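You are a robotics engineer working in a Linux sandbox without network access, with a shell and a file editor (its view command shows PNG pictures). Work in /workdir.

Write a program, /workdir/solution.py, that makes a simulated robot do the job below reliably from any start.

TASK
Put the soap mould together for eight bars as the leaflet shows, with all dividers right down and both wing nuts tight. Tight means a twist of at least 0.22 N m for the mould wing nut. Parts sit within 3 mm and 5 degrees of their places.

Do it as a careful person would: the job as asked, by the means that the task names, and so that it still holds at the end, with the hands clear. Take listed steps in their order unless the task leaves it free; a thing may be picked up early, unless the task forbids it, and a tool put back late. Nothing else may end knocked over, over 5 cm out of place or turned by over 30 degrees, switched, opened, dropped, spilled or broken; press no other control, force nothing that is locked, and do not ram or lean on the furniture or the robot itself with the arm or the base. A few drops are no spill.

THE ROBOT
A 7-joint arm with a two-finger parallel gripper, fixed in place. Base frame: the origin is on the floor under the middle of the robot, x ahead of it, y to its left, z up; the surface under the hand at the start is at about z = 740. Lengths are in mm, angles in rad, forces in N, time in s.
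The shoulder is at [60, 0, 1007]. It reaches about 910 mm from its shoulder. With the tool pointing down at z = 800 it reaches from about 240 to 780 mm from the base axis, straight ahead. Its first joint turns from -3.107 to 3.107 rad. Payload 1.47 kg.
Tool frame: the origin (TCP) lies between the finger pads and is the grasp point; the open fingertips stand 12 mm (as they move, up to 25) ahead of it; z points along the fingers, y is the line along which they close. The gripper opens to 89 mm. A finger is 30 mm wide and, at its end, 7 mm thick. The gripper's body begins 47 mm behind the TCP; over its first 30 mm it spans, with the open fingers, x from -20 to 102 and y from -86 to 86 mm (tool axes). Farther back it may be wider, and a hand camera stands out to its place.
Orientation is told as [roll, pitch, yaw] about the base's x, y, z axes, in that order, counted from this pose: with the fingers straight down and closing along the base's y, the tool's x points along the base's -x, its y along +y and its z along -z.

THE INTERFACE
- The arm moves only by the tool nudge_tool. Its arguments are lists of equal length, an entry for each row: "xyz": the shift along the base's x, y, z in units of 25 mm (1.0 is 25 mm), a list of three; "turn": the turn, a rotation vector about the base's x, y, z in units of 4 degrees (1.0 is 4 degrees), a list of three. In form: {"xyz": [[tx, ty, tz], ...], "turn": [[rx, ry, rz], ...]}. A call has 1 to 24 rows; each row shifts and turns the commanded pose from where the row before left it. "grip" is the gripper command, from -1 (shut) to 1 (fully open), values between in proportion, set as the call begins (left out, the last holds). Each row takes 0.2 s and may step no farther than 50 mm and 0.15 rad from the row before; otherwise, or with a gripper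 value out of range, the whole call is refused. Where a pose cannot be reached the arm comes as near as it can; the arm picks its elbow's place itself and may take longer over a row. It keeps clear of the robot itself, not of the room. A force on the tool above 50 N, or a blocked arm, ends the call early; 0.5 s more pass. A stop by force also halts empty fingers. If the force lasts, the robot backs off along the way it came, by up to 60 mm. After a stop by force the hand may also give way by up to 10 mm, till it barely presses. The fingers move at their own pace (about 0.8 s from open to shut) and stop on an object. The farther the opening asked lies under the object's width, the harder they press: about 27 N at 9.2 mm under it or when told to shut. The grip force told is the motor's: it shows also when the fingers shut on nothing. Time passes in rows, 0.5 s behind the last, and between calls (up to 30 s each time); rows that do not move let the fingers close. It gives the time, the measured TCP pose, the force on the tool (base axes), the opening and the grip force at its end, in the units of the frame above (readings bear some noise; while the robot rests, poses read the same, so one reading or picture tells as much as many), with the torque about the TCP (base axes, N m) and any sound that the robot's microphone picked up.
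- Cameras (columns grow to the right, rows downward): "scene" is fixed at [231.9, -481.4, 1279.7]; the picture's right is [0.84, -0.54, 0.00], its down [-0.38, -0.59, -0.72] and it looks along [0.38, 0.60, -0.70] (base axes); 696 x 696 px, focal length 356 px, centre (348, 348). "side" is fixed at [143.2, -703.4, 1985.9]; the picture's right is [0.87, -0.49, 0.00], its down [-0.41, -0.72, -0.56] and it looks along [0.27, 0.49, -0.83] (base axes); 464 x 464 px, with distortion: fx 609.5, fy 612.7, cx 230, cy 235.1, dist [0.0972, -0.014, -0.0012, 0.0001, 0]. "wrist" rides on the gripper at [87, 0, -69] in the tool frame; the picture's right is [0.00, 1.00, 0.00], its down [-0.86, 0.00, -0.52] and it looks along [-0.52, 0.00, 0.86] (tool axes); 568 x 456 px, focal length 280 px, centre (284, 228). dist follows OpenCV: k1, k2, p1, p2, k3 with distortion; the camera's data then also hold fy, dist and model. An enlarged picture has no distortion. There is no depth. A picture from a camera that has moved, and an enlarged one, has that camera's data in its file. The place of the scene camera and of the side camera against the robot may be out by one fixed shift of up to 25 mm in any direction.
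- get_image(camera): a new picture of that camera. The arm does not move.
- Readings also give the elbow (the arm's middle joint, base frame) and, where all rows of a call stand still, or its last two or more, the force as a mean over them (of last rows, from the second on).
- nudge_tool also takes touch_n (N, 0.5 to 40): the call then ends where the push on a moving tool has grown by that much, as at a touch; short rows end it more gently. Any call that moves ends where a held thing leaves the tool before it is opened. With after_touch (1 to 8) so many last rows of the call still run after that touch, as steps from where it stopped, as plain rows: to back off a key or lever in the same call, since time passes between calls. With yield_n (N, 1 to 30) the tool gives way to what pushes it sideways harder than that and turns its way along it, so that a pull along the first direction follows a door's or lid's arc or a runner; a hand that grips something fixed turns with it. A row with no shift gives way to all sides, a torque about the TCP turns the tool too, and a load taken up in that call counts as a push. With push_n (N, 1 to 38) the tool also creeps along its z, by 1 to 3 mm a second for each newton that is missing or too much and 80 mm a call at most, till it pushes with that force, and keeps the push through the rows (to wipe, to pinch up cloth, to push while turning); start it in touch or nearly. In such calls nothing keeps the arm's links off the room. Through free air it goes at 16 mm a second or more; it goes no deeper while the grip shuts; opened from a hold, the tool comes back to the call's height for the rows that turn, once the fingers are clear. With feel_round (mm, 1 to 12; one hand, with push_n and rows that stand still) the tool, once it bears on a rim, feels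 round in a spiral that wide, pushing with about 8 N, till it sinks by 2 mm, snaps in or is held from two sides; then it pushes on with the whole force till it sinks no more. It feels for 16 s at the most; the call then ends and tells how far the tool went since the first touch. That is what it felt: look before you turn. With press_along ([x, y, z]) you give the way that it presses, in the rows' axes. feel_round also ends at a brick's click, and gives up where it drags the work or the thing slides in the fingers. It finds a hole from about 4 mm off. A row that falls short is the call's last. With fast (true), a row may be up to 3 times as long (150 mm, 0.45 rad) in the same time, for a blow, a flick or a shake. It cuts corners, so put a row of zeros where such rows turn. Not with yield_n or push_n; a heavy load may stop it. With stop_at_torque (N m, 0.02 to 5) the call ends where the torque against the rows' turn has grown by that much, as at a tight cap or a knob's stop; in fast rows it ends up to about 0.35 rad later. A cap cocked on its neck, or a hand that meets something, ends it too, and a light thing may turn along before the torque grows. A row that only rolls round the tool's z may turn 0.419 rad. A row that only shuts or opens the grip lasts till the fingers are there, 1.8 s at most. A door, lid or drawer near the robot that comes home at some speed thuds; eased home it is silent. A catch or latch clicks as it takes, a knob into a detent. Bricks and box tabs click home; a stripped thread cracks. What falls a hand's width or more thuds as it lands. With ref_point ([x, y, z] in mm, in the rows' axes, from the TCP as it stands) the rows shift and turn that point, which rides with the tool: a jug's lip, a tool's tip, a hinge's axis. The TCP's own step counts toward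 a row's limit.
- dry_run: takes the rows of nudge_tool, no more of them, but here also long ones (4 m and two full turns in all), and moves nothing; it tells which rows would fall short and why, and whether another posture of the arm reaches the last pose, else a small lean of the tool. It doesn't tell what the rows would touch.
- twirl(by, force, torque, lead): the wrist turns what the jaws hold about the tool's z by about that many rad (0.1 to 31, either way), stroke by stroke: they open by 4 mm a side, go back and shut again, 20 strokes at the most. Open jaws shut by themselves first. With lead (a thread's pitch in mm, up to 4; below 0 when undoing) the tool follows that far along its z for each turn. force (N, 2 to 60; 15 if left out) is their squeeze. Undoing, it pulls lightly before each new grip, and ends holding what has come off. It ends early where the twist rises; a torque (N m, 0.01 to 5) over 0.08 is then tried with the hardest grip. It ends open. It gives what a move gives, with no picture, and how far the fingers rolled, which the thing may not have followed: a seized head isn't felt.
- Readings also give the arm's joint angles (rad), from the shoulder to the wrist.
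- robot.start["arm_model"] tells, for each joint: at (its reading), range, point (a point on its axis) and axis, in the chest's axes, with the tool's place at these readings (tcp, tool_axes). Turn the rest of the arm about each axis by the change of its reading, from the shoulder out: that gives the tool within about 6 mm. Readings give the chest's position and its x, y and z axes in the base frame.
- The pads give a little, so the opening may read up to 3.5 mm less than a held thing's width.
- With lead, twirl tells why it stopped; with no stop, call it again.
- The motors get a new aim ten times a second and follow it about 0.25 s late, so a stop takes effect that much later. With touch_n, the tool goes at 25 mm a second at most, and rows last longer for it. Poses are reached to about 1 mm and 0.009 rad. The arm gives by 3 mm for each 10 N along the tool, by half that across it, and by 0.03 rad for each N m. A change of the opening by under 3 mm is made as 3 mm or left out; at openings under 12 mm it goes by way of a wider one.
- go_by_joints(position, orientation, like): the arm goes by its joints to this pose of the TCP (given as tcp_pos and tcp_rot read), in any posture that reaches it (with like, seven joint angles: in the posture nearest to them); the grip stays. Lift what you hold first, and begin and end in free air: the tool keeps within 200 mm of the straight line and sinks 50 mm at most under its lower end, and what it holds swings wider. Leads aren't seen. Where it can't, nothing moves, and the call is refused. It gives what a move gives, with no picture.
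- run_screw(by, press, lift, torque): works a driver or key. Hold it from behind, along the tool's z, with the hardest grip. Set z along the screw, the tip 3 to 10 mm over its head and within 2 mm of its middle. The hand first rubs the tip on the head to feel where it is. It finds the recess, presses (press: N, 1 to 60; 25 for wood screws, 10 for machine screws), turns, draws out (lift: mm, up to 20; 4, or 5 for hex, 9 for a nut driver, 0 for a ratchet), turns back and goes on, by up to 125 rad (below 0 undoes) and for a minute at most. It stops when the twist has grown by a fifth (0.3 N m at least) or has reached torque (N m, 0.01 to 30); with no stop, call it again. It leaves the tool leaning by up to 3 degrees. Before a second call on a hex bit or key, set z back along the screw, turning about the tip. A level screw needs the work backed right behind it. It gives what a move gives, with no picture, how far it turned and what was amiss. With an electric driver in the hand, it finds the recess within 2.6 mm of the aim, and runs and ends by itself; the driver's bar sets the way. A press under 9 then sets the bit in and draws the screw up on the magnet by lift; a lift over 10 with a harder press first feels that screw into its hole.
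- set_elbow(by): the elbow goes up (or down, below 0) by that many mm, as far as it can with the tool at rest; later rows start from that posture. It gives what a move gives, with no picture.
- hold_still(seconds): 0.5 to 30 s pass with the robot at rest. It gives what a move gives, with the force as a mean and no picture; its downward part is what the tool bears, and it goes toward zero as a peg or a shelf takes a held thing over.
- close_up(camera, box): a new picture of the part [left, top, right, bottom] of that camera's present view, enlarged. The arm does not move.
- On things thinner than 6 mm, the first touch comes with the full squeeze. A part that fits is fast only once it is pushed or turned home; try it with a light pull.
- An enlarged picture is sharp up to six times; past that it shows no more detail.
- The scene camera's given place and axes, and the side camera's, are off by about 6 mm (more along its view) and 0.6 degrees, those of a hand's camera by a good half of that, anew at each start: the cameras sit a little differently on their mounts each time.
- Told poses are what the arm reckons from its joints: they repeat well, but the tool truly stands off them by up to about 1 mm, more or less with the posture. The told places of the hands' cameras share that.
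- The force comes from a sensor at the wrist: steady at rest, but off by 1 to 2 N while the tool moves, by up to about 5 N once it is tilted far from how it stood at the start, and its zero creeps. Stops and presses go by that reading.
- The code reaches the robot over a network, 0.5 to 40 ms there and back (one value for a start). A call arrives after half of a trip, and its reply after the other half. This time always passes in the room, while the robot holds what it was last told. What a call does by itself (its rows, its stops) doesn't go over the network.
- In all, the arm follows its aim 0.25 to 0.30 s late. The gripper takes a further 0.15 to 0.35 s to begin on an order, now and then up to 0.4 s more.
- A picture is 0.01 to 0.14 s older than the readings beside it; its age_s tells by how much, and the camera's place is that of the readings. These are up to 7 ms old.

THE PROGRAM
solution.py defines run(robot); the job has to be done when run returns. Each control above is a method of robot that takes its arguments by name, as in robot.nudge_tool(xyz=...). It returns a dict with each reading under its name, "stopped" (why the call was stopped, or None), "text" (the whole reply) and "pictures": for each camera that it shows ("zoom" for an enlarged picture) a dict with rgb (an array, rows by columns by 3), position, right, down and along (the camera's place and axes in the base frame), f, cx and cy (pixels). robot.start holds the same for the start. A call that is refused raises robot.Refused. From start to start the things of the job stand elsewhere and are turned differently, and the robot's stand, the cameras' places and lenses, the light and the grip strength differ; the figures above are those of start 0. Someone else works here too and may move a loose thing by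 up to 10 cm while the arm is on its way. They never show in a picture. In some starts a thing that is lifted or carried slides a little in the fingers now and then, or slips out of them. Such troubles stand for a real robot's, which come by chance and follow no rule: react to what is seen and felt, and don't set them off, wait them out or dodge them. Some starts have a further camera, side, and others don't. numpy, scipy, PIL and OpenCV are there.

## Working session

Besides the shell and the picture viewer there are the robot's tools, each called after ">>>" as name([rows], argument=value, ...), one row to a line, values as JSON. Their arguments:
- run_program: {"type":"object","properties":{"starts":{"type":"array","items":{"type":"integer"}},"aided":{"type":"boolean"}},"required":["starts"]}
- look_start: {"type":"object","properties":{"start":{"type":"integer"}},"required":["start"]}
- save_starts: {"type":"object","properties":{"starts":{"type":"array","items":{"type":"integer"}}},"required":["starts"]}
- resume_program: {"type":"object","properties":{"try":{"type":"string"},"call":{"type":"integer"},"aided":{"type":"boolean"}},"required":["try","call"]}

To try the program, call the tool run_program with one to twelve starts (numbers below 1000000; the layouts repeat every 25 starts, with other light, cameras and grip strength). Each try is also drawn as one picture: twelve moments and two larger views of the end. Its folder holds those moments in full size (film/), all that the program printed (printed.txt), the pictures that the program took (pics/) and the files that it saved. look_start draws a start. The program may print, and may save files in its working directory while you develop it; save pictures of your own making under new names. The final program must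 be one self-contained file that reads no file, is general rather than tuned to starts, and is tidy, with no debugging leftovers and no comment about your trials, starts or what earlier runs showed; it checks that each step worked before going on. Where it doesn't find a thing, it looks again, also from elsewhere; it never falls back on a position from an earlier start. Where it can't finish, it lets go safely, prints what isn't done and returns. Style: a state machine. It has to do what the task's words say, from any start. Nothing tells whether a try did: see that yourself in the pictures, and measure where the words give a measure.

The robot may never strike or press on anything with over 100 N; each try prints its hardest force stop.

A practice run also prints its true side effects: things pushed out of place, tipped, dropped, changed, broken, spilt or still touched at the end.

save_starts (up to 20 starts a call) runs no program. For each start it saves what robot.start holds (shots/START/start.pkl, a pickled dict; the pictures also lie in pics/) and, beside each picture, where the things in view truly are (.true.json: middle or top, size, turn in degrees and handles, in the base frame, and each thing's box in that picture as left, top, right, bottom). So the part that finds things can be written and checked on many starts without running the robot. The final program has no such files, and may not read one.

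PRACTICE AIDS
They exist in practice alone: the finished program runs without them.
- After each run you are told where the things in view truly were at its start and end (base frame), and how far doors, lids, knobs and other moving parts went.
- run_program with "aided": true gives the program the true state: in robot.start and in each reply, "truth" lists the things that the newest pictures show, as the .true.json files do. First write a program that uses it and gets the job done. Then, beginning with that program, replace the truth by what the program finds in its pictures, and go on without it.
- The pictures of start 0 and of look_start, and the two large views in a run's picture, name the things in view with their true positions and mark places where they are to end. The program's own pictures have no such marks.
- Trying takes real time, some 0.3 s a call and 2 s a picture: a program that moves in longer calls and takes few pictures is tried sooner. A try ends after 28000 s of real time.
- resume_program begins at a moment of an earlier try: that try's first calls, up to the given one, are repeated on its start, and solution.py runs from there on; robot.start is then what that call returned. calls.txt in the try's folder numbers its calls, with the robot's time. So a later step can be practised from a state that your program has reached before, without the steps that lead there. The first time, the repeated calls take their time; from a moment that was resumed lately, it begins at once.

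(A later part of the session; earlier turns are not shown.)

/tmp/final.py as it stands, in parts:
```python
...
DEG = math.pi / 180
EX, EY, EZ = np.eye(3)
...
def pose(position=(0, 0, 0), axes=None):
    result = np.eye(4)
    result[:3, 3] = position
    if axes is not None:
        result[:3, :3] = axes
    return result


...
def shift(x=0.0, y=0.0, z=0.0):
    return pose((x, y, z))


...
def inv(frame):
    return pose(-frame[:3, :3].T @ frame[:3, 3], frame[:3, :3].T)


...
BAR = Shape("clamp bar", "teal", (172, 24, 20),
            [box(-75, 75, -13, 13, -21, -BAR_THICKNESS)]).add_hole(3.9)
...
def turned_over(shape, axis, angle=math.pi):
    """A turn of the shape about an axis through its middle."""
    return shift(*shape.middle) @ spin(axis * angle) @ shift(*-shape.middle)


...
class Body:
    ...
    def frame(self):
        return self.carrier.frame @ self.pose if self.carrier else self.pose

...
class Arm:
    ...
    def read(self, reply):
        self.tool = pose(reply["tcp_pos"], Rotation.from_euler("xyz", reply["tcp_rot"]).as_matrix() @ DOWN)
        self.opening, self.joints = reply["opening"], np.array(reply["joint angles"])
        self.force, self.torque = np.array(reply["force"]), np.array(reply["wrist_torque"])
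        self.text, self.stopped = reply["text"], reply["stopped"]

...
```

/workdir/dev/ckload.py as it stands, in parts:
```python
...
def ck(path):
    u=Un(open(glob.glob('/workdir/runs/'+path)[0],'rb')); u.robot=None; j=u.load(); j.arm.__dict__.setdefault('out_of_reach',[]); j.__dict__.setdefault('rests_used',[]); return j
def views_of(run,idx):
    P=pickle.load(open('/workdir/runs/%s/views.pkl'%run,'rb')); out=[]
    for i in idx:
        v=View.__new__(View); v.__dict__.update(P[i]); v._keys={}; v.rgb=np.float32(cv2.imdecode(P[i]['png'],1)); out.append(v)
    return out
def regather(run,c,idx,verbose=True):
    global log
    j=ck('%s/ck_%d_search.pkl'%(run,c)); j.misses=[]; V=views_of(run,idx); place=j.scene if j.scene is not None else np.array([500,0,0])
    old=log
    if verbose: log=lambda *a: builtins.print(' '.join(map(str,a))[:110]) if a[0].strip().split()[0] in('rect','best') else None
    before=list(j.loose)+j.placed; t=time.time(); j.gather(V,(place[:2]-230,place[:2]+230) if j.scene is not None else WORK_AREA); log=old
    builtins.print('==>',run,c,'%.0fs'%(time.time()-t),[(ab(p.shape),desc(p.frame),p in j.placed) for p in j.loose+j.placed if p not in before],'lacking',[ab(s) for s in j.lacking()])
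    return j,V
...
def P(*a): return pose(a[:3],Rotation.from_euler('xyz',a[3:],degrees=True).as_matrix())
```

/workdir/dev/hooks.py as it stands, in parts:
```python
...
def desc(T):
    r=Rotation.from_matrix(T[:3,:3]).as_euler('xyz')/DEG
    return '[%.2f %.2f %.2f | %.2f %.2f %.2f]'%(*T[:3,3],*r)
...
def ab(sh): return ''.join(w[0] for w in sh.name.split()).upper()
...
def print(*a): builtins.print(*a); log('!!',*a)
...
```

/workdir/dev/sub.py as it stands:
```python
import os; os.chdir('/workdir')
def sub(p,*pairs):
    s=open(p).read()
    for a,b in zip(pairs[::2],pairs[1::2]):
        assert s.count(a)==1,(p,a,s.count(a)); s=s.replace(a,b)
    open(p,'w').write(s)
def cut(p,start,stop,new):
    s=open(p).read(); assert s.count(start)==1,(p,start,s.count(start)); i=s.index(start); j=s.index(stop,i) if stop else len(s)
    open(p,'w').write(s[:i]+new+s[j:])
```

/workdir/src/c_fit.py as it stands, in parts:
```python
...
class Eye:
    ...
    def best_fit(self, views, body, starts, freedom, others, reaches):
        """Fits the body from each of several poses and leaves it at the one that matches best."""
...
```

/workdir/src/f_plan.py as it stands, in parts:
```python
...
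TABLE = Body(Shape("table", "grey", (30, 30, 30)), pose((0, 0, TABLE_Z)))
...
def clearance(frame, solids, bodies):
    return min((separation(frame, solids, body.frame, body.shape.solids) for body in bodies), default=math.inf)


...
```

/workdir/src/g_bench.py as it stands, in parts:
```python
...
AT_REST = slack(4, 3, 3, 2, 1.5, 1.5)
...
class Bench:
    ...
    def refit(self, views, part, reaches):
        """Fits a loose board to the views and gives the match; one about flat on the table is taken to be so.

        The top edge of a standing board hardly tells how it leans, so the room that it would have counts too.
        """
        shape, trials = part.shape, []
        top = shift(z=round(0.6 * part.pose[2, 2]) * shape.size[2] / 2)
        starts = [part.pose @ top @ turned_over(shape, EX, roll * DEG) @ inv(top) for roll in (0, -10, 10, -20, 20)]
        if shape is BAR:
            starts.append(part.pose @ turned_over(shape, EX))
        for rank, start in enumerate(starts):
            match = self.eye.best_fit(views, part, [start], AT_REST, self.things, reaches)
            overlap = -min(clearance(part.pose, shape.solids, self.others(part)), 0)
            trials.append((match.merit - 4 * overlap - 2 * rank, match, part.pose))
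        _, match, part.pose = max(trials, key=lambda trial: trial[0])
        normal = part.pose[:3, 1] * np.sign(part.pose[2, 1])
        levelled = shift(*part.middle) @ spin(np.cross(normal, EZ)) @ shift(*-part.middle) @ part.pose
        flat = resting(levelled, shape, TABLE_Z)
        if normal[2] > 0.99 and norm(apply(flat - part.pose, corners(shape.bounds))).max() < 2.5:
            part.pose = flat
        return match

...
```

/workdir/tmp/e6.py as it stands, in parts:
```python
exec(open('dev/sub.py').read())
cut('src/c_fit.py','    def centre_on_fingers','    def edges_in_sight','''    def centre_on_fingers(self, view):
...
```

```bash
cd /workdir && cat src/d_find.py && sed -n 1,264p src/g_bench.py
```

```text
# ---------------------------------------------------------------- finding things on the table

HALF_TURN = spin(EZ * math.pi)


def outline_mask(eye, view, frame, solids, grow=0):
    """The pixels that the boxes cover."""
    mask = np.zeros((view.height, view.width), np.uint8)
    to_camera = inv(eye.camera(view)) @ frame
    for solid in grown(solids, grow):
        points = apply(to_camera, corners(solid))
        if points[:, 2].max() > 10:
            points[:, 2] = np.maximum(points[:, 2], 10)
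            cv2.fillConvexPoly(mask, cv2.convexHull(np.int32(np.round(view.pixels(points)))), 1)
    return mask > 0


def skin(solids, spacing=16.0):
    """Points over the faces of the boxes."""
    points = []
    for low, high in solids:
        grid = np.array(list(itertools.product(*(np.linspace(a, b, math.ceil((b - a) / spacing) + 1)
                                                 for a, b in zip(low, high)))))
        points.append(grid[np.any((grid == low) | (grid == high), axis=1)])
    return np.concatenate(points)


def hand_skin(opening):
    return skin(np.r_[finger_boxes(opening), HAND_BOXES[:5]])


def table_grid(area):
    """A table of points, 3 mm apart, over an area of the table."""
    (x0, y0), (x1, y1) = area
    return np.float32(np.moveaxis(np.mgrid[x0:x1:3, y0:y1:3, TABLE_Z:TABLE_Z + 1], 0, -1)[:, :, 0])


class Relief:
    """The height of the known things over a grid on the table."""
    CELL, ORIGIN, CELLS = 3.0, np.array([0.0, -900.0]), (400, 600)

    def __init__(self, bodies, grow=0.0):
        self.heights = np.full(self.CELLS, TABLE_Z)
        for body in bodies:
            for solid in grown(body.shape.hull, grow):
                low, high = np.sort(self.cell_of(apply(body.frame, corners(solid))), axis=0)[[0, -1]]
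                window = tuple(slice(first, last + 1) for first, last in zip(low, high))
                places = self.ORIGIN + self.CELL * np.moveaxis(np.mgrid[window], 0, -1)
                above = np.dstack([places, np.full(places.shape[:2], 2000)])
                tops = 2000 - first_hit(above, -EZ, body.frame, solid[None])
                self.heights[window] = np.maximum(self.heights[window], tops)

    def cell_of(self, points):
        return np.clip(np.int32((points[..., :2] - self.ORIGIN) / self.CELL + 0.5), 0, np.subtract(self.CELLS, 1))

    def under(self, points):
        cells = self.cell_of(points)
        return self.heights[cells[..., 0], cells[..., 1]]


@dataclass
class Attitude:
    """A way to rest: the turn that brings a face up, that face's heights, and the span of its roll, pitch and yaw."""
    face: np.ndarray
    heights: tuple
    spans: tuple = (0.0, 0.0, math.pi)


class Search:
    """Looks in several views for a part's upper face: a rectangle of its colour, brighter than what is round it."""

    def __init__(self, eye, views, known):
        self.eye, self.views, self.known = eye, views, []
        self.random = np.random.default_rng(len(known))
        hands = [outline_mask(eye, view, view.tool, np.r_[finger_boxes(view.opening), HAND_BOXES[:1]], 3)
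                 for view in views]
        self.depths = [np.where(hand, 0, 3000).astype(np.float32) for hand in hands]
        self.covers = [np.full(depth.shape, "", "U5") for depth in self.depths]
        self.add(*known)

    def add(self, *bodies):
        """Takes bodies as known: they hide what is behind them and account for their own colour."""
        self.known += bodies
        self.relief = Relief([body for body in self.known if not body.held], -1.0)
        for body, (view, depth, cover) in itertools.product(bodies, zip(self.views, self.depths, self.covers)):
            frame = view.frame_of(body)
            rows, columns = np.nonzero(outline_mask(self.eye, view, frame, body.shape.hull, 3))
            start, rays = self.eye.camera(view)[:3, 3], self.eye.rays(view, np.c_[columns, rows])
            depth[rows, columns] = np.minimum(depth[rows, columns], first_hit(start, rays, frame, body.shape.hull))
            cover[rows, columns] = body.shape.colour.split()[-1]

    def layers(self, colour):
        """For each view: the key channel, the colour's likeness, its part that is not accounted for, and depth."""
        for view, depth, cover in zip(self.views, self.depths, self.covers):
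            like = view.likeness(colour)
            key = view.key(colour) / view.grey().mean() if colour in KEY_CHANNEL else like
            yield np.float32(np.dstack([key, like, like * (cover != colour.split()[-1]), depth]))

    def readings(self, layers, points):
        """What each view's layers hold at a table of points, and which of these the view shows."""
        for view, layer in zip(self.views, layers):
            to_camera = np.float32(inv(self.eye.camera(view)))
            in_camera = (points.reshape(-1, 3) @ to_camera[:3, :3].T + to_camera[:3, 3]).reshape(points.shape)
            values = cv2.remap(layer, np.float32(view.pixels(in_camera)), None, cv2.INTER_LINEAR)
            yield values, in_camera[..., 2] < values[..., 3] + 4

    def presence(self, layers, points, own_colour=0.0):
        """How surely the views show the colour at the points, counting less where known things have it."""
        total, count = 0.0, 0.5
        for values, shown in self.readings(layers, points):
            total = total + shown * (values[..., 2] + own_colour * (values[..., 1] - values[..., 2]))
            count = count + shown
        return total / count

    def scores(self, layers, size, centres, axes, blur):
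        """How well rectangles with these centres and axes fit; `blur` is how far their edges may be off."""
        spread = np.linspace(-0.44, 0.44, 6)
        rim = np.array([(x, side / 2, 0) for side in (-1, 1) for x in spread]
                       + [(side / 2, y, 0) for side in (-1, 1) for y in (-0.25, 0.25)])
        out = np.trunc(2 * rim)
        local = np.r_[rim * size - out * np.minimum(blur, size / 2), rim * size + out * (blur + 0.7)]
        points = np.float32(centres[:, None] + local @ np.swapaxes(axes, 1, 2))
        total, count = 0.0, 0.5
        for values, shown in self.readings(layers, points):
            (inside, outside), shown = np.split(values, 2, axis=1), np.logical_and(*np.split(shown, 2, axis=1))
            step = np.clip(5 * (inside[..., 0] - outside[..., 0]), -0.5, 1)
            total = total + shown * (inside[..., 1] * (0.6 * step + 0.3) + 0.4 * inside[..., 2] - 0.3)
            count = count + shown
        face = points[:, :len(rim)]
        back = face - 0.8 * size[2] * axes[:, None, :, 2]
        sunk = np.maximum(ramp(self.relief.under(back) - back[..., 2], 3, 9).mean(axis=1),
                          ramp(self.relief.under(face) - face[..., 2], -5, -2)[:, :12].mean(axis=1) * (size[2] > 10))
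        return (total / count) @ np.r_[np.full(12, 0.7 / 12), np.full(4, 0.3 / 4)] - 0.5 * sunk

    def rectangles(self, shape, attitude, area):
        """The likeliest poses of the shape in this attitude, with their scores."""
        layers, random = list(self.layers(shape.colour)), self.random
        size = np.abs(attitude.face @ shape.size)
        spans = np.array(attitude.spans)
        places = np.float32(random.uniform(np.r_[area[0], attitude.heights[0]], np.r_[area[1], attitude.heights[1]],
                                           (600, 600, 3)))
        odds = (self.presence(layers, places, 0.5) ** 4).ravel() + 1e-9
        centres = places.reshape(-1, 3)[random.choice(odds.size, 20000, p=odds / odds.sum(dtype=float))]
        angles = random.uniform(-spans, spans, centres.shape) * random.random((len(centres), 1)) ** (1, 1, 0)
        for blur, count in ((5, 400), (5, 300), (4, 300), (4, 200), (3, 200), (3, 100), (2, 100), (2, 100), (1.5, 40)):
            axes = Rotation.from_euler("xyz", angles).as_matrix()
            scores = self.scores(layers, size, centres, axes, blur)
            order = np.argsort(-scores)
            niches = np.round(np.c_[centres / (4 * blur), wrap(angles[:, 2], math.pi) / 0.15])[order]
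            best = order[np.sort(np.unique(niches, axis=0, return_index=True)[1])[:count]]
            results = [(scores[k], pose(centres[k], axes[k])) for k in best]
            parents = np.repeat(best, 4000 // len(best))
            stride = blur * random.random((len(parents), 1)) * (np.diff(parents, prepend=-1) == 0)[:, None]
            moves = random.normal(size=(len(parents), 3)) * stride * (4, 1, 2)
            centres = centres[parents] + np.einsum("nij,nj->ni", axes[parents], moves)
            centres[:, 2] = np.clip(centres[:, 2], *attitude.heights)
            angles = angles[parents] + random.normal(size=(len(parents), 3)) * stride * (5, 4, 2) / size[[1, 0, 0]]
            angles[:, :2] = np.clip(angles[:, :2], -spans[:2], spans[:2])
        to_shape = shift(z=-size[2] / 2) @ pose(axes=attitude.face) @ shift(*-shape.middle)
        return [(score, frame @ to_shape) for score, frame in results]

    def leaflet(self, area):
        """The pose of the leaflet, from the straight edge along which it stands on the table; None if none is seen."""
        places = table_grid(area)
        white = np.uint8(self.presence(self.layers(LEAFLET.colour), places) > 0.45)
        patches = cv2.findContours(white, cv2.RETR_EXTERNAL, cv2.CHAIN_APPROX_SIMPLE)[0]
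        if max(map(cv2.contourArea, patches), default=0) < 1000:
            return None
        paper = cv2.fillConvexPoly(0 * white, cv2.convexHull(max(patches, key=cv2.contourArea)), 1) > 0
        fronts = {}
        for yaw in np.arange(-40, 41, 2) * DEG:
            depths = places[paper] @ rot(EZ * yaw)[:, 0]
            fronts[yaw] = places[paper][depths < depths.min() + 14]
        yaw = max(fronts, key=lambda angle: len(fronts[angle]))
        return flat_pose(*fronts[yaw].mean(axis=0), yaw - math.pi / 2) @ shift(y=-8) @ spin(EX * LEAFLET_SLOPE)

    def brass_spots(self, area):
        """Places where the views agree on brass that lies on top of the known things, the surest first."""
        places = table_grid(area)
        places[..., 2] = self.relief.under(places) + NUT.middle[2]
        amount = cv2.GaussianBlur(np.float32(self.presence(self.layers("brass"), places)), (0, 0), 2.5)
        peaks = (amount == ndimage.maximum_filter(amount, 15)) & (amount > 0.05)
        return sorted(zip(amount[peaks], places[peaks]), key=lambda spot: -spot[0])


# ---------------------------------------------------------------- what is known of the table

WORK_AREA = ((190, -690), (900, 700))
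SURVEY_SPOTS = ((-52, 480), (-34, 630), (-17, 400), (0, 630), (17, 400), (34, 630), (52, 480))
TALLEST_PART = TABLE_Z + RACK_FLOOR + SIDE.size[2]
PARTS = ((BAR, 2), (SIDE, 2), (END, 2), (LONG_DIVIDER, 1), (CROSS_DIVIDER, 3))

FIXED = np.full(6, 1e-6)
ON_TABLE = slack(3, 3, 0.4, 0.08, 0.08, 1)
IN_SEAT = slack(0.6, 0.6, 0.2, 0.3, 0.05, 0.3)
AT_REST = slack(4, 3, 3, 2, 1.5, 1.5)
LEVEL_IN_FINGERS = slack(0.5, 0.1, 0.001, 0.1, 0.001, 0.1)


def in_fingers(part):
    """How a held part can shift: in the plane of the pads, not across it."""
    across = np.abs(part.pose[1, :3])
    return np.r_[0.1 + 2 * (1 - across), (0.1 + 1.5 * across) * DEG]


def where_seen(part):
    """The freedom of a part seen before: one that stands or lies level keeps its height."""
    up = np.abs(part.pose[2, :3])
    if up.max() < math.cos(1.2 * DEG):
        return AT_REST
    return np.r_[0.3 + 4 * (1 - up), (0.4 + 1.5 * up) * DEG]


class Bench:
    """The things on the table as far as they are known, and the ways to look at them and to move among them."""

    def __init__(self, robot):
        self.arm = Arm(robot)
        self.eye = Eye(robot.start["pictures"]["wrist"], self.arm.tool)
        self.lens = View(robot.start["pictures"]["wrist"], self.arm.tool, self.arm.opening)
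        self.grey = self.lens.grey()
        self.base, self.fixtures, self.loose, self.seats = None, [TABLE], [], mould_seats()
        self.droop, self.slides = 0.0, 0

    @property
    def placed(self):
        return [seat.part for seat in self.seats if seat.part]

    @property
    def boards(self):
        return [part for part in self.placed if part.shape is not NUT]

    @property
    def unsecured(self):
        """The boards that could come out of the mould: a clamp bar keeps in all that is under it, and a nut its bar."""
        clamps = [(bar.part, nut.part) for bar, nut in zip(self.seats[-4:-2], self.seats[-2:]) if bar.part]
        return [bar for bar, nut in clamps if not nut] if clamps else self.boards

    @property
    def things(self):
        return [thing for thing in self.fixtures + [self.base] + self.placed + self.loose if thing and not thing.held]

    @property
    def load(self):
        return next((part for part in self.loose if part.held), None)

    def others(self, *bodies):
        return [thing for thing in self.things if thing is not TABLE and thing not in bodies]

    # -- moving

    def lifted_clear(self, tool, openings, margin):
        """The tool's pose, raised as far as the hand needs to be clear of all things at each of these openings."""
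        points = apply(tool, np.concatenate([hand_skin(opening) for opening in openings]))
        return shift(z=max(0.0, np.max(Relief(self.others(), margin).under(points) - points[:, 2]))) @ tool

    def set_fingers(self, opening):
        """Opens or shuts the empty hand, after rising as far as the fingers need for that."""
        arm = self.arm
        raised = self.lifted_clear(arm.aim, np.linspace(arm.opening, opening, 4), 6)
        if gap(raised, arm.aim)[0] > 1:
            arm.line(arm.eased(arm.polar(raised), 2), step=12)
        arm.grip(opening)

    def go(self, target, margin=10.0):
        """Takes the hand and its load to the pose, over everything on the way and where possible not over the mould."""
        arm, load = self.arm, self.load
        if gap(arm.aim, target)[0] > 100:
            arm.ease_joints()
        points = hand_skin(arm.opening)
        if load:
            points = np.r_[points, apply(load.pose, skin(load.shape.hull))]
        relief, options = Relief(self.others(), margin), []
        floor = TABLE_Z if gap(arm.aim, target)[0] < 40 else TALLEST_PART
        for detour, distances in enumerate(((340, 560), (300, 300), (400, 400), (500, 500), (600, 600))):
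            way = arm.route(target, 0, distances)
            poses = [tool for start, stop in zip(way, way[1:] + [target])
                     for tool in arm.between(start, stop, 10, 0.06)]
            height = max(tool[2, 3] + np.max(np.maximum(relief.under(at), floor) + margin - at[:, 2])
                         for tool in poses for at in [apply(tool, points)])
            inside = np.abs(apply(inv(self.base.pose), [tool[:3, 3] for tool in poses])) if load else np.ones((1, 3))
            exposure = np.sum(np.all(inside[:, :2] < (END_X + 10, GROOVE_Y + 20), axis=1)) if load else 0
            options.append((height + 4 * exposure + 0.3 * len(poses) + 5 * (detour > 0), height, distances))
        _, height, distances = min(options)
        watched = load and load.shape is not NUT and not self.droop and self.slides < 2
        arm.travel(arm.route(target, height + self.droop, distances), target, self.watch_load if watched else None)

    def watch_load(self):
        """Makes sure that the board in the hand has not swung down, where it would sweep over the table."""
        load = replace(self.load)
        if self.eye.fit([self.arm.look()], {load: in_fingers(load)}, self.things, (3, 1.5, 0.8))[load].belied:
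            self.slides += 1
            self.mistrust_hold()
            raise Trouble("the %s has slid in the fingers" % load.shape.name)

    def mistrust_hold(self):
        """Reckons with a board that hangs down from the fingers by most of its length, until it is set down."""
        self.droop = 0.8 * self.load.shape.size[0]

    def go_to_take(self, target):
        """Takes the empty hand to the pose in an easy posture: with a load, the arm may find no way to unwind."""
        self.go(target)
        if self.arm.ease_joints():
            self.go(target)

    def overhead(self, point, height):
        """The tool's pose at which the camera, at this height, looks down on the point as steeply as it can."""
        arm, mount = self.arm, self.eye.mount
        for pitch in np.linspace(CAMERA_TILT, 0, 8):
            axes = tool_axes(arm.bearing(point), pitch)
            sight = axes @ mount[:3, 2]
            camera = np.r_[point[:2], TABLE_Z] + sight * (height - TABLE_Z) / sight[2]
            values = arm.polar(pose(camera - axes @ mount[:3, 3], axes))
            values[1] = max(values[1], 290)
            if arm.wrist(arm.from_polar(values))[0] > 0.3 and arm.stretch(arm.from_polar(values)) > EASY_STRETCH:
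                break
        return arm.eased(arm.polar(self.lifted_clear(arm.eased(values), [arm.opening], 12)))

    # -- looking

    def view_from(self, tool):
        self.go(tool)
        return self.arm.look()

    def scan_table(self, mirrored=False):
        """Views of the whole table; mirrored, the near and the far viewpoints change places."""
        spots = [self.arm.shoulder + (1030 - distance if mirrored else distance) * rot(EZ * bearing * DEG)[:, 0]
                 for bearing, distance in SURVEY_SPOTS]
        views = [self.view_from(self.overhead(spot, 1170)) for spot in spots]
        self.grey = np.median([view.grey() for view in views], axis=0)
        return views

    def scan_round(self, point, height=1090.0):
        """Views of the surroundings of a point from four sides."""
        turn = rot(EZ * self.arm.bearing(point))
        return [self.view_from(self.overhead(point + turn @ (out, aside, 0), height))
                for out, aside in ((-90, -70), (50, -90), (70, 70), (-70, 90))]

    def close_view(self, body, span=64.0):
        """An enlarged picture round a small thing, some `span` mm high."""
        arm, lens = self.arm, self.lens
        frame = arm.tool @ body.pose if body.held else body.frame
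        point = apply(inv(arm.tool @ self.eye.mount) @ frame, body.shape.middle)
        half = min(max(span * lens.f / point[2], lens.height / 6), lens.height) / 2
        half = np.array([half * lens.width / lens.height, half])
        middle = np.clip(lens.pixels(point), half, (lens.width, lens.height) - half)
        return arm.look(np.r_[middle - half, middle + half])

    def outline(self, views):
        return NutOutline(self.eye, views, self.grey, self.things)

    def find(self, search, shape, attitudes, area, tries=1):
        """The part of this shape that the views bear out best, or None."""
        found = []
        for attitude in attitudes:
            frames = []
            for score, frame in search.rectangles(shape, attitude, area):
                if len(frames) < tries and score > 0.25 and all(
                        norm(apply(frame, shape.middle) - apply(other, shape.middle)) > 12 for other in frames):
                    frames.append(frame)
                    axes = np.eye(3) if attitude.spans[0] else [EZ]
                    turns = [np.eye(4)] + [turned_over(shape, axis) for axis in axes]
                    if shape is BAR and attitude.spans[0]:  # about as high as wide, its outline hardly tells its roll
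                        turns = [turned_over(shape, EX, roll * DEG) for roll in range(0, 360, 30)]
                    part, freedom = Body(shape, frame), AT_REST if attitude.spans[0] else slack(3, 2, 1, 0.3, 1, 1)
                    match = self.eye.best_fit(search.views, part, [frame @ turn for turn in turns], freedom,
                                              search.known, (3, 2, 1.5))
                    if match.convincing and match.seen > 70 * bool(attitude.spans[0]) and self.has_room(part):
                        found.append((score + match.share, part))
        return max(found, key=lambda entry: entry[0], default=(0, None))[1]

    def has_room(self, part):
        """Whether the part can be where it seems: not in the table, the mould's boards or a thing of its colour."""
        alike = [thing for thing in self.others(part) if thing.shape.colour.endswith(part.shape.colour)]
        return clearance(part.frame, part.shape.solids, [TABLE] + self.boards + alike) > -5

    def find_in_seat(self, views, shape):
        """Looks for a board that has slid into an empty seat, wholly or in part."""
        for seat in self.seats:
            if seat.shape is shape and not seat.part:
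                part, home = Body(shape, np.eye(4)), self.base.pose @ seat.pose
                starts = [home @ shift(z=height) for height in np.arange(0, seat.entry + 1, 8)]
                match = self.eye.best_fit(views, part, starts, slack(1, 1.5, 4, 0.5, 3, 1), self.things,
                                          (3, 2, 1.2, 0.8))
                if match.seen > 40 and match.share > 0.8 and self.has_room(part):
                    return part
        return None

    def find_base(self, views):
        """The pose of the base, or None."""
        level = TABLE_Z + BASE_HEIGHT
        known = [thing for thing in self.fixtures + self.loose if thing is not TABLE]
        candidates = Search(self.eye, views, known).rectangles(BASE, Attitude(np.eye(3), (level, level)), WORK_AREA)
        base = Body(BASE, candidates[0][1])
        match = self.eye.fit(views, {base: ON_TABLE * 3}, known, (8, 5, 4, 3))[base]
        return flat_pose(*base.pose[:2, 3], level, yaw_of(base.pose)) if match.share > 0.4 else None

    def calibrate(self, views):
        """Fits the camera's seat on the hand to the fingers and to views of the base; tells whether they agree."""
        free = {self.base: slack(10, 10, 0.1, 0.02, 0.02, 2)}
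        self.eye.fit(views, free, (), (18, 15, 12, 9, 7, 5, 3, 2, 1.2), slack(4, 4, 4, 0.5, 0.5, 0.5))
        self.arm.grip(0)
        self.eye.centre_on_fingers(self.arm.look())
        matches = self.eye.fit(views, free, (), (2, 1.2, 0.8), slack(4, 0.05, 4, 0.5, 0.5, 0.5))
        return matches[self.base].share > 0.87

    def find_parts(self, views):
        """Finds the leaflet, the racks and the parts as they are laid out."""
        search, upright = Search(self.eye, views, [self.base]), np.eye(3)
        frame = search.leaflet(((680, -500), (1100, 500)))
        if frame is not None:
            self.fixtures.append(Body(LEAFLET, frame))
            search.add(self.fixtures[-1])
        for shape, count in PARTS:
            top = TABLE_Z + shape.size[2]
            heights = {BAR: (top, top), SIDE: (top, top + RACK_FLOOR)}.get(shape, (top + RACK_FLOOR,) * 2)
            attitude = Attitude(upright, heights, (0, 0.04 * (shape is SIDE), math.pi))
            for _ in range(count):
                part = self.find(search, shape, [attitude], WORK_AREA, 2)
                if part:
                    self.loose.append(part)
                    search.add(part)
        self.loose += [Body(NUT, pose(place - NUT.middle)) for _, place in search.brass_spots(WORK_AREA)[:2]]
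        for rack, shapes in ((LONG_RACK, [LONG_DIVIDER]), (SHORT_RACK, [END, CROSS_DIVIDER])):
            boards = [part.pose for part in self.loose if part.shape in shapes]
            if boards:
                place = np.median([board[:2, 3] for board in boards], axis=0)
                self.fixtures.append(Body(rack, flat_pose(*place, TABLE_Z + RACK_FLOOR, yaw_of(boards[0]))))

    def find_stray(self, views, shape, area):
        """Looks for a part that may rest in any way, on the table or on other things."""
        search = Search(self.eye, views, self.others())
        if shape is NUT:
            taken = [thing.middle for thing in self.things if thing.shape is NUT]
            return next((Body(NUT, pose(place - NUT.middle)) for _, place in search.brass_spots(area)
                         if all(norm((place - other)[:2]) > 18 for other in taken)), None)
        attitudes = []
        for face, rise, spans in ((rot(EX * math.pi / 2), 110, (1.1, 1.1)), (np.eye(3), 95, (0.6, 1.1)),
                                  (rot(EY * math.pi / 2), 35, (0.5, 0.5))):
            top = TABLE_Z + abs(face[2] @ shape.size)
            attitudes += [Attitude(face, (top, top + min(rise, 75)), (0.02, 0.02, math.pi)),
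                          Attitude(face, (0.8 * top + 0.2 * TABLE_Z, top + rise), (*spans, math.pi))]
        part = self.find_in_seat(views, shape)
        if not part:
            part = self.find(search, shape, attitudes, area, 3)
            if part:
                self.refit(views, part, (3, 2, 1.5, 1))
        return part
```

```bash
cd /workdir && grep -n "refit\|def clearance" src/*.py && grep -n "def clearance" -A22 src/f_plan.py && cat > /tmp/t1.py <<'EOF'
exec(open('/workdir/dev/ckload.py').read())
j,V=regather('053_start183',487,[90,91,92,93])
part=j.loose[-1]
print([ (ab(p.shape),desc(p.frame)) for p in j.loose])
p0=part.pose.copy()
shape=part.shape
top = shift(z=round(0.6 * part.pose[2, 2]) * shape.size[2] / 2)
for roll in (0,-10,10,-20,20):
    st=p0@top@turned_over(shape,EX,roll*DEG)@inv(top)
    m=j.eye.best_fit(V,part,[st],AT_REST,j.things,(3,2,1.5,1))
    print(roll,desc(part.pose),m,round(m.merit,1),clearance(part.pose,shape.solids,[TABLE]))
EOF
python3 /tmp/t1.py 2>&1 | tail -20
```

```text
src/f_plan.py:46:def clearance(frame, solids, bodies):
src/g_bench.py:262:                self.refit(views, part, (3, 2, 1.5, 1))
src/g_bench.py:265:    def refit(self, views, part, reaches):
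src/h_job.py:433:        return self.choose if self.refit(views, part, (6, 4, 2.5, 1.5, 1)).convincing else self.lose(part)
46:def clearance(frame, solids, bodies):
47-    return min((separation(frame, solids, body.frame, body.shape.solids) for body in bodies), default=math.inf)
48-
49-
50-def hand_clearance(tool, opening, bodies):
51-    return clearance(tool, np.r_[finger_boxes(opening), HAND_BOXES], bodies)
52-
53-
54-def strain(arm, tool, rise):
55-    """How awkward it is to work at each pose, behind it and `rise` mm above it; infinite where the arm cannot."""
56-    lean, (bend, twist) = np.arctan2(norm(tool[..., :2, 2]), -tool[..., 2, 2]), arm.wrist(tool)
57-    spare = np.min([arm.spare_reach(tool), arm.spare_reach(shift(z=rise) @ tool),
58-                    arm.spare_reach(tool @ shift(z=-STANDOFF)) + 6], axis=0)
59-    twist = np.abs(twist)
60-    cost = (np.maximum(30 - spare, 0) / 10 + np.maximum(twist - 2.6, 0) * 12 + 0.1 * twist
61-            + np.maximum(0.4 - bend, 0) * 12 + np.maximum(lean - 48 * DEG, 0) / (4 * DEG)
62-            + np.maximum(EASY_STRETCH - arm.stretch(tool @ shift(z=-STANDOFF)), 0) / 8)
63-    for missed in arm.out_of_reach:
64-        off = tool - missed
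65-        cost = cost + 15 * (norm(off[..., :2, 3]) < 60) * (norm(norm(off[..., :3, :3])) < 0.6)
66-    possible = (lean < STEEPEST_LEAN) & (spare > REACH_MARGIN) & (bend > LEAST_BEND) & (twist < MOST_TWIST)
67-    return np.where(possible, cost, math.inf)[()]
68-
  rect CD 0.40 [477.80 157.95 808.60 | -50.52 88.52 -130.63]
  best v[90, 91, 92, 93] CD 31/34 e31 [479.23 158.77 809.88 | -52.39 87.93 -129.57] d[-1.32  1.52 -0.54 -2.93 
  best v[90, 91, 92, 93] CD 30/34 e30 [479.88 141.11 831.68 | -125.96 88.44 157.36] d[-1.2   0.41 -0.85 -1.39 
  best v[90, 91, 92, 93] CD 35/38 e35 [467.72 149.82 824.02 | -127.25 88.50 65.60] d[-0.99  0.37 -1.29  0.14 -
  rect CD 0.37 [448.96 145.20 829.50 | -106.04 60.39 178.95]
  best v[90, 91, 92, 93] CD 40/129 e32 [438.42 193.08 835.24 | 74.31 60.68 -179.33] d[  0.66   0.91 -49.34 178
  best v[90, 91, 92, 93] CD 31/34 e31 [471.61 82.94 828.75 | -43.64 60.64 -128.41] d[ 1.27  1.29  1.41 -1.58 -
  best v[90, 91, 92, 93] CD 30/34 e30 [500.33 138.89 805.98 | 147.94 67.71 73.03] d[ 0.    0.14  1.09  1.43  0
  best v[90, 91, 92, 93] CD 351/352 e24 [536.23 -118.24 795.73 | 20.43 -0.03 0.01] d[-0.05  0.02  0.02 -1.62 -
  best v[90, 91, 92, 93] CD 350/352 e24 [536.32 -118.17 795.86 | 10.80 0.01 0.02] d[ 0.09  0.11  0.1  -9.63  0
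  best v[90, 91, 92, 93] CD 358/631 e29 [536.75 -118.28 795.63 | 29.38 -0.39 0.04] d[ 0.43 -0.15 -0.21 18.58 -
  best v[90, 91, 92, 93] CD 350/352 e24 [536.40 -118.15 795.82 | 1.59 -0.01 0.01] d[ -0.34   0.2    0.11 -27.7
  best v[90, 91, 92, 93] CD 307/635 e37 [536.81 -118.03 795.01 | 41.04 -0.15 0.03] d[ 0.4   0.1  -0.81 39.45 -
==> 053_start183 487 6s [('CD', '[536.23 -118.24 795.73 | 20.43 -0.03 0.01]', False)] lacking []
[('CB', '[662.73 -96.08 760.23 | 0.06 -0.11 73.46]'), ('CB', '[738.45 408.12 760.19 | 0.05 0.22 -123.39]'), ('WN', '[733.00 -261.00 740.00 | 0.00 0.00 0.00]'), ('WN', '[322.00 -240.00 740.00 | 0.00 0.00 0.00]'), ('CD', '[536.23 -118.24 795.73 | 20.43 -0.03 0.01]')]
0 [536.26 -118.22 795.77 | 18.80 -0.03 0.01] Match(seen=352, found=np.float32(351.0), ends=np.float32(24.0)) 398.0 7.756501127660762
-10 [536.38 -118.17 795.82 | 9.28 -0.01 0.02] Match(seen=352, found=np.float32(350.0), ends=np.float32(24.0)) 396.0 6.139713892526721
10 [536.75 -118.27 795.65 | 27.99 -0.39 0.04] Match(seen=631, found=np.float32(359.95984), ends=np.float32(30.727623)) 150.4 10.121620614016827
-20 [536.40 -118.15 795.82 | 0.14 -0.02 0.02] Match(seen=352, found=np.float32(350.0), ends=np.float32(24.0)) 396.0 5.790710714586723
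20 [536.82 -118.12 795.22 | 39.08 -0.31 0.04] Match(seen=634, found=np.float32(321.1073), ends=np.float32(33.107323)) 74.4 14.799661974392862
```

```bash
cd /workdir && cat > /tmp/e.py <<'EOF'
exec(open('dev/sub.py').read())
cut('src/g_bench.py','    def refit(self','        normal = part.pose[:3, 1] * np.sign','''    def refit(self, views, part, reaches):
        """Fits a loose board to the views and gives the match; one about flat on the table is taken to be so.

        The top edge of a standing board hardly tells how it leans, so where the views leave that open it is upright.
        """
        shape, standing, trials = part.shape, round(0.6 * part.pose[2, 2]), []
        top, lean = shift(z=standing * shape.size[2] / 2), standing * math.asin(np.clip(part.pose[2, 1], -1, 1))
        starts = [part.pose @ top @ turned_over(shape, EX, roll) @ inv(top)
                  for roll in (-lean, 0, -10 * DEG, 10 * DEG, -20 * DEG, 20 * DEG)]
        if shape is BAR:
            starts.append(part.pose @ turned_over(shape, EX))
        for rank, start in enumerate(starts):
            match = self.eye.best_fit(views, part, [start], AT_REST, self.things, reaches)
            sunk = max(-clearance(part.pose, shape.solids, [TABLE]) - 2, 0)
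            trials.append((match.merit - 15 * sunk - 20 * abs(standing * part.pose[2, 1]) - rank, match, part.pose))
        _, match, part.pose = max(trials, key=lambda trial: trial[0])
''')
EOF
python3 /tmp/e.py && cat > /tmp/t2.py <<'EOF'
exec(open('/workdir/dev/ckload.py').read())
j,V=regather('053_start183',487,[90,91,92,93],False)
j=ck('053_start181/ck_703_choose.pkl')
print([ (ab(p.shape),desc(p.frame)) for p in j.loose+j.placed if p.shape is BAR])
bar=[p for p in j.loose if p.shape is BAR and abs(p.frame[1,3]-505)<60][0]
log=lambda *a:None
for idx in ([143,144],[145,146],[177,178]):
    V=views_of('053_start181',idx)
    bar.pose=P(401.01,505.71,760,0,0,101)
    m=j.refit(V,bar,(6,4,2.5,1.5,1))
    builtins.print(idx,desc(bar.pose),m,m.share)
EOF
python3 /tmp/t2.py 2>&1 | tail -20; sed -n 415,470p src/h_job.py
```

```text
==> 053_start183 487 8s [('CD', '[536.37 -118.15 795.85 | -0.24 -0.01 0.02]', False)] lacking []
[('CB', '[401.28 504.52 748.71 | 11.81 -0.06 100.59]'), ('CB', '[541.91 -118.78 823.13 | -0.17 -0.02 179.30]')]
[143, 144] [400.71 505.32 739.21 | 178.43 -0.01 100.59] Match(seen=258, found=np.float32(174.30089), ends=np.float32(33.300884)) 0.67558485
[145, 146] [401.05 506.19 759.98 | -0.01 0.01 101.03] Match(seen=288, found=np.float32(4.122755), ends=np.float32(0.0)) 0.014315122
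[177, 178] [401.01 505.71 760.00 | 0.00 0.00 101.00] Match(seen=0, found=0.0, ends=0.0) 0.0
                arm.lower(12, 2, step=0.7)
            excess = arm.tool[2, 3] - way[0][2, 3]
            if len(rest) == 1 or excess < 9:
                break
            arm.line(shift(z=12) @ arm.aim, step=3)
        if len(rest) > 1:
            arm.follow([shift(z=excess + 1) @ tool for tool in way[:-2]], touch_n=2)
        part.pose, part.held = rest[-1], False
        self.rests_used.append(part.middle)
        self.let_go(self.plan.grasp.width + 14)
        return self.inspect

    def inspect(self):
        """Looks from two sides at a part that has been set down."""
        arm, part = self.arm, self.plan.part
        self.set_fingers(FULL_OPENING)
        top, turn = apply(part.pose, corners(part.shape.bounds))[:, 2].max(), rot(EZ * arm.bearing(part.middle))
        views = [self.view_from(self.overhead(part.middle + turn @ (-20, aside, 0), top + 190)) for aside in (-70, 70)]
        return self.choose if self.refit(views, part, (6, 4, 2.5, 1.5, 1)).convincing else self.lose(part)

    # -- setbacks

    def lose(self, part, why="is not where it was"):
        """Forgets a loose part that is not where it was thought to be, and has it looked for round that place."""
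        self.count_setback("a %s %s" % (part.shape.name, why))
        self.scene = self.arm.tool[:3, 3] if part.held else part.middle
        self.loose.remove(part)
        return self.search

    def make_room(self, part):
        self.rests_used.append(part.middle)
        self.plan, self.misses = plan_sliding(self.arm, part, self.things, self.rests_used), []
        return self.slide if self.plan else self.lose(part, "cannot be taken as it seems to lie")

    def slide(self):
        """Presses the fingertips on a part that lies too near to other things and slides it into the open."""
        arm, part = self.arm, self.plan.part
        self.count_setback("a %s has no room round it for the fingers" % part.shape.name)
        self.set_fingers(0)
        self.go(shift(z=20) @ self.plan.tool, 5)
        if arm.lower(32, 3, step=1.5):
            arm.line(shift(z=-3) @ arm.aim, step=1)
            start = arm.tool
            arm.line(*(shift(*step) @ arm.aim for step in self.plan.way), step=4.5, touch_n=12)
            part.pose = shift(*(arm.tool - start)[:2, 3]) @ part.pose
        arm.line(shift(z=50) @ arm.aim, step=6)
        return self.choose if part.shape is NUT else self.inspect

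    def take_stock(self, views):
        """Checks the known things against the views; follows a mould that has moved and forgets parts that are gone."""
        base = self.base
        matches = self.sight_mould(views)
        whole = self.mould_match(matches)
        if whole.seen > 150 and whole.share < 0.55 and not matches[base].convincing:
            frame = self.find_base(views)
            if frame is not None:
```

```bash
cd /workdir && cp -r src src_bak9 && ./mk dev/x0.py && awk 'length>120' src/*.py; cat dev/x0.py; wc -l solution.py
```

```text
2809 solution.py
```

>>> run_program(starts=[202,205,209,213])

```text
start 202: the program ran to its end; ended at 1258 s after 827 calls; force stops 0; side effects: none; picture: runs/054_start202/film.png
truly, at the start (base frame, mm): soap mould base middle [586.0, 31.0, 786.0], turned -87.0 degrees; long mould side middle [485.0, 332.0, 774.0], turned -90.0 degrees; long mould side middle [354.0, 214.0, 768.0], turned -118.0 degrees; short mould end middle [535.0, -187.0, 771.0], turned -180.0 degrees; short mould end middle [535.0, -363.0, 771.0], turned 0.0 degrees; long divider middle [535.0, 332.0, 771.0], turned -90.0 degrees; cross divider middle [535.0, -231.0, 771.0], turned 0.0 degrees; cross divider middle [535.0, -275.0, 771.0], turned 0.0 degrees; cross divider middle [535.0, -319.0, 771.0], turned 0.0 degrees; teal clamp bar middle [780.0, 247.0, 750.0], turned 19.0 degrees; teal clamp bar middle [672.0, -227.0, 750.0], turned -84.0 degrees; mould wing nut middle [395.0, -508.0, 748.0], turned -56.0 degrees; mould wing nut middle [600.0, -423.0, 748.0], turned -49.0 degrees; soap mould leaflet middle [848.0, -89.0, 873.0], turned -78.0 degrees
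truly, at the end (base frame, mm): soap mould base middle [586.0, 31.0, 786.0], turned -88.0 degrees; long mould side middle [653.0, 34.0, 783.0], turned 92.0 degrees; long mould side middle [519.0, 28.0, 783.0], turned -88.0 degrees; short mould end middle [582.0, 139.0, 786.0], turned -178.0 degrees; short mould end middle [591.0, -77.0, 786.0], turned 2.0 degrees; long divider middle [587.0, 31.0, 786.0], turned -88.0 degrees; cross divider middle [585.0, 83.0, 786.0], turned 2.0 degrees; cross divider middle [587.0, 31.0, 786.0], turned 2.0 degrees; cross divider middle [589.0, -22.0, 786.0], turned 2.0 degrees; teal clamp bar middle [582.0, 152.0, 813.0], turned 2.0 degrees; teal clamp bar middle [592.0, -90.0, 813.0], turned 2.0 degrees; mould wing nut middle [591.0, -91.0, 832.0], turned -125.0 degrees; mould wing nut middle [581.0, 153.0, 832.0], turned -106.0 degrees; soap mould leaflet middle [848.0, -89.0, 873.0], turned -78.0 degrees
Setback: the fingers have not closed on the clamp bar
Setback: the wing nut is not down yet
The mould is together.

start 205: the program ran to its end; ended at 1331 s after 848 calls; force stops 0; side effects: none; picture: runs/054_start205/film.png
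truly, at the start (base frame, mm): soap mould base middle [602.0, 12.0, 786.0], turned -5.0 degrees; long mould side middle [435.0, 448.0, 768.0], turned -120.0 degrees; long mould side middle [379.0, 68.0, 768.0], turned -105.0 degrees; short mould end middle [535.0, -187.0, 771.0], turned -180.0 degrees; short mould end middle [535.0, -363.0, 771.0], turned 0.0 degrees; long divider middle [535.0, 332.0, 771.0], turned -90.0 degrees; cross divider middle [535.0, -231.0, 771.0], turned 0.0 degrees; cross divider middle [535.0, -275.0, 771.0], turned 0.0 degrees; cross divider middle [535.0, -319.0, 771.0], turned 0.0 degrees; teal clamp bar middle [767.0, 226.0, 750.0], turned 74.0 degrees; teal clamp bar middle [845.0, -190.0, 750.0], turned 20.0 degrees; mould wing nut middle [345.0, -333.0, 748.0], turned 177.0 degrees; mould wing nut middle [398.0, -301.0, 748.0], turned 9.0 degrees
truly, at the end (base frame, mm): soap mould base middle [601.0, 12.0, 786.0], turned -5.0 degrees; long mould side middle [608.0, 78.0, 783.0], turned 175.0 degrees; long mould side middle [596.0, -55.0, 783.0], turned -5.0 degrees; short mould end middle [494.0, 21.0, 786.0], turned -95.0 degrees; short mould end middle [709.0, 1.0, 786.0], turned 85.0 degrees; long divider middle [602.0, 12.0, 786.0], turned 175.0 degrees; cross divider middle [653.0, 7.0, 786.0], turned -95.0 degrees; cross divider middle [602.0, 11.0, 786.0], turned -95.0 degrees; cross divider middle [550.0, 17.0, 786.0], turned -95.0 degrees; teal clamp bar middle [480.0, 22.0, 813.0], turned 85.0 degrees; teal clamp bar middle [724.0, 1.0, 813.0], turned 85.0 degrees; mould wing nut middle [480.0, 22.0, 832.0], turned -115.0 degrees; mould wing nut middle [723.0, 1.0, 832.0], turned -120.0 degrees; soap mould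 leaflet middle [939.0, 108.0, 873.0], turned -84.0 degrees
Setback: the clamp bar does not find its stud
Setback: the clamp bar has to be gripped anew
Setback: a clamp bar is not where it was
The mould is together.

start 209: the program ran to its end; ended at 1198 s after 769 calls; force stops 0; side effects: none; picture: runs/054_start209/film.png
truly, at the start (base frame, mm): soap mould base middle [446.0, 84.0, 786.0], turned 4.0 degrees; long mould side middle [435.0, 406.0, 768.0], turned -90.0 degrees; long mould side middle [585.0, 382.0, 774.0], turned 90.0 degrees; short mould end middle [535.0, -137.0, 771.0], turned -180.0 degrees; short mould end middle [535.0, -313.0, 771.0], turned 0.0 degrees; long divider middle [535.0, 382.0, 771.0], turned -90.0 degrees; cross divider middle [535.0, -181.0, 771.0], turned 0.0 degrees; cross divider middle [535.0, -225.0, 771.0], turned 0.0 degrees; cross divider middle [535.0, -269.0, 771.0], turned 0.0 degrees; teal clamp bar middle [673.0, 317.0, 750.0], turned -86.0 degrees; teal clamp bar middle [826.0, -237.0, 750.0], turned -151.0 degrees; mould wing nut middle [311.0, -374.0, 748.0], turned -107.0 degrees; mould wing nut middle [345.0, -253.0, 748.0], turned -106.0 degrees
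truly, at the end (base frame, mm): soap mould base middle [446.0, 84.0, 786.0], turned 4.0 degrees; long mould side middle [441.0, 151.0, 783.0], turned -176.0 degrees; long mould side middle [451.0, 17.0, 783.0], turned 4.0 degrees; short mould end middle [338.0, 76.0, 786.0], turned -86.0 degrees; short mould end middle [554.0, 92.0, 786.0], turned 94.0 degrees; long divider middle [446.0, 84.0, 786.0], turned -176.0 degrees; cross divider middle [498.0, 87.0, 786.0], turned -86.0 degrees; cross divider middle [395.0, 81.0, 786.0], turned 94.0 degrees; cross divider middle [447.0, 84.0, 786.0], turned -86.0 degrees; teal clamp bar middle [325.0, 74.0, 813.0], turned -85.0 degrees; teal clamp bar middle [567.0, 93.0, 813.0], turned -85.0 degrees; mould wing nut middle [324.0, 75.0, 832.0], turned -104.0 degrees; mould wing nut middle [567.0, 93.0, 832.0], turned -112.0 degrees
Setback: the clamp bar has slid in the fingers
Setback: the clamp bar has to be gripped anew
The mould is together.

start 213: the program ran to its end; ended at 1289 s after 793 calls; force stops 0; side effects: none; picture: runs/054_start213/film.png
truly, at the start (base frame, mm): soap mould base middle [551.0, 18.0, 786.0], turned -3.0 degrees; long mould side middle [447.0, 268.0, 772.0], turned 30.0 degrees; long mould side middle [635.0, 282.0, 774.0], turned 90.0 degrees; short mould end middle [585.0, -237.0, 771.0], turned -180.0 degrees; short mould end middle [585.0, -413.0, 771.0], turned 0.0 degrees; long divider middle [585.0, 282.0, 771.0], turned -90.0 degrees; cross divider middle [585.0, -281.0, 771.0], turned 0.0 degrees; cross divider middle [585.0, -325.0, 771.0], turned 0.0 degrees; cross divider middle [585.0, -369.0, 771.0], turned 0.0 degrees; teal clamp bar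 middle [755.0, 319.0, 750.0], turned -87.0 degrees; teal clamp bar middle [765.0, -337.0, 750.0], turned -89.0 degrees; mould wing nut middle [448.0, -468.0, 748.0], turned -44.0 degrees; mould wing nut middle [494.0, -452.0, 748.0], turned -98.0 degrees
truly, at the end (base frame, mm): soap mould base middle [551.0, 18.0, 786.0], turned -3.0 degrees; long mould side middle [548.0, -49.0, 783.0], turned -3.0 degrees; long mould side middle [555.0, 85.0, 783.0], turned 177.0 degrees; short mould end middle [443.0, 24.0, 786.0], turned -93.0 degrees; short mould end middle [659.0, 12.0, 786.0], turned 87.0 degrees; long divider middle [551.0, 18.0, 786.0], turned 177.0 degrees; cross divider middle [499.0, 21.0, 786.0], turned 87.0 degrees; cross divider middle [551.0, 18.0, 786.0], turned -93.0 degrees; cross divider middle [603.0, 15.0, 786.0], turned 87.0 degrees; teal clamp bar middle [673.0, 11.0, 813.0], turned -93.0 degrees; teal clamp bar middle [430.0, 24.0, 813.0], turned 87.0 degrees; mould wing nut middle [429.0, 25.0, 832.0], turned -93.0 degrees; mould wing nut middle [673.0, 12.0, 832.0], turned 63.0 degrees; soap mould leaflet middle [932.0, 32.0, 873.0], turned -95.0 degrees
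Setback: the clamp bar has to be gripped anew
Setback: the clamp bar has slid in the fingers
Setback: the clamp bar has to be gripped anew
The mould is together.
```

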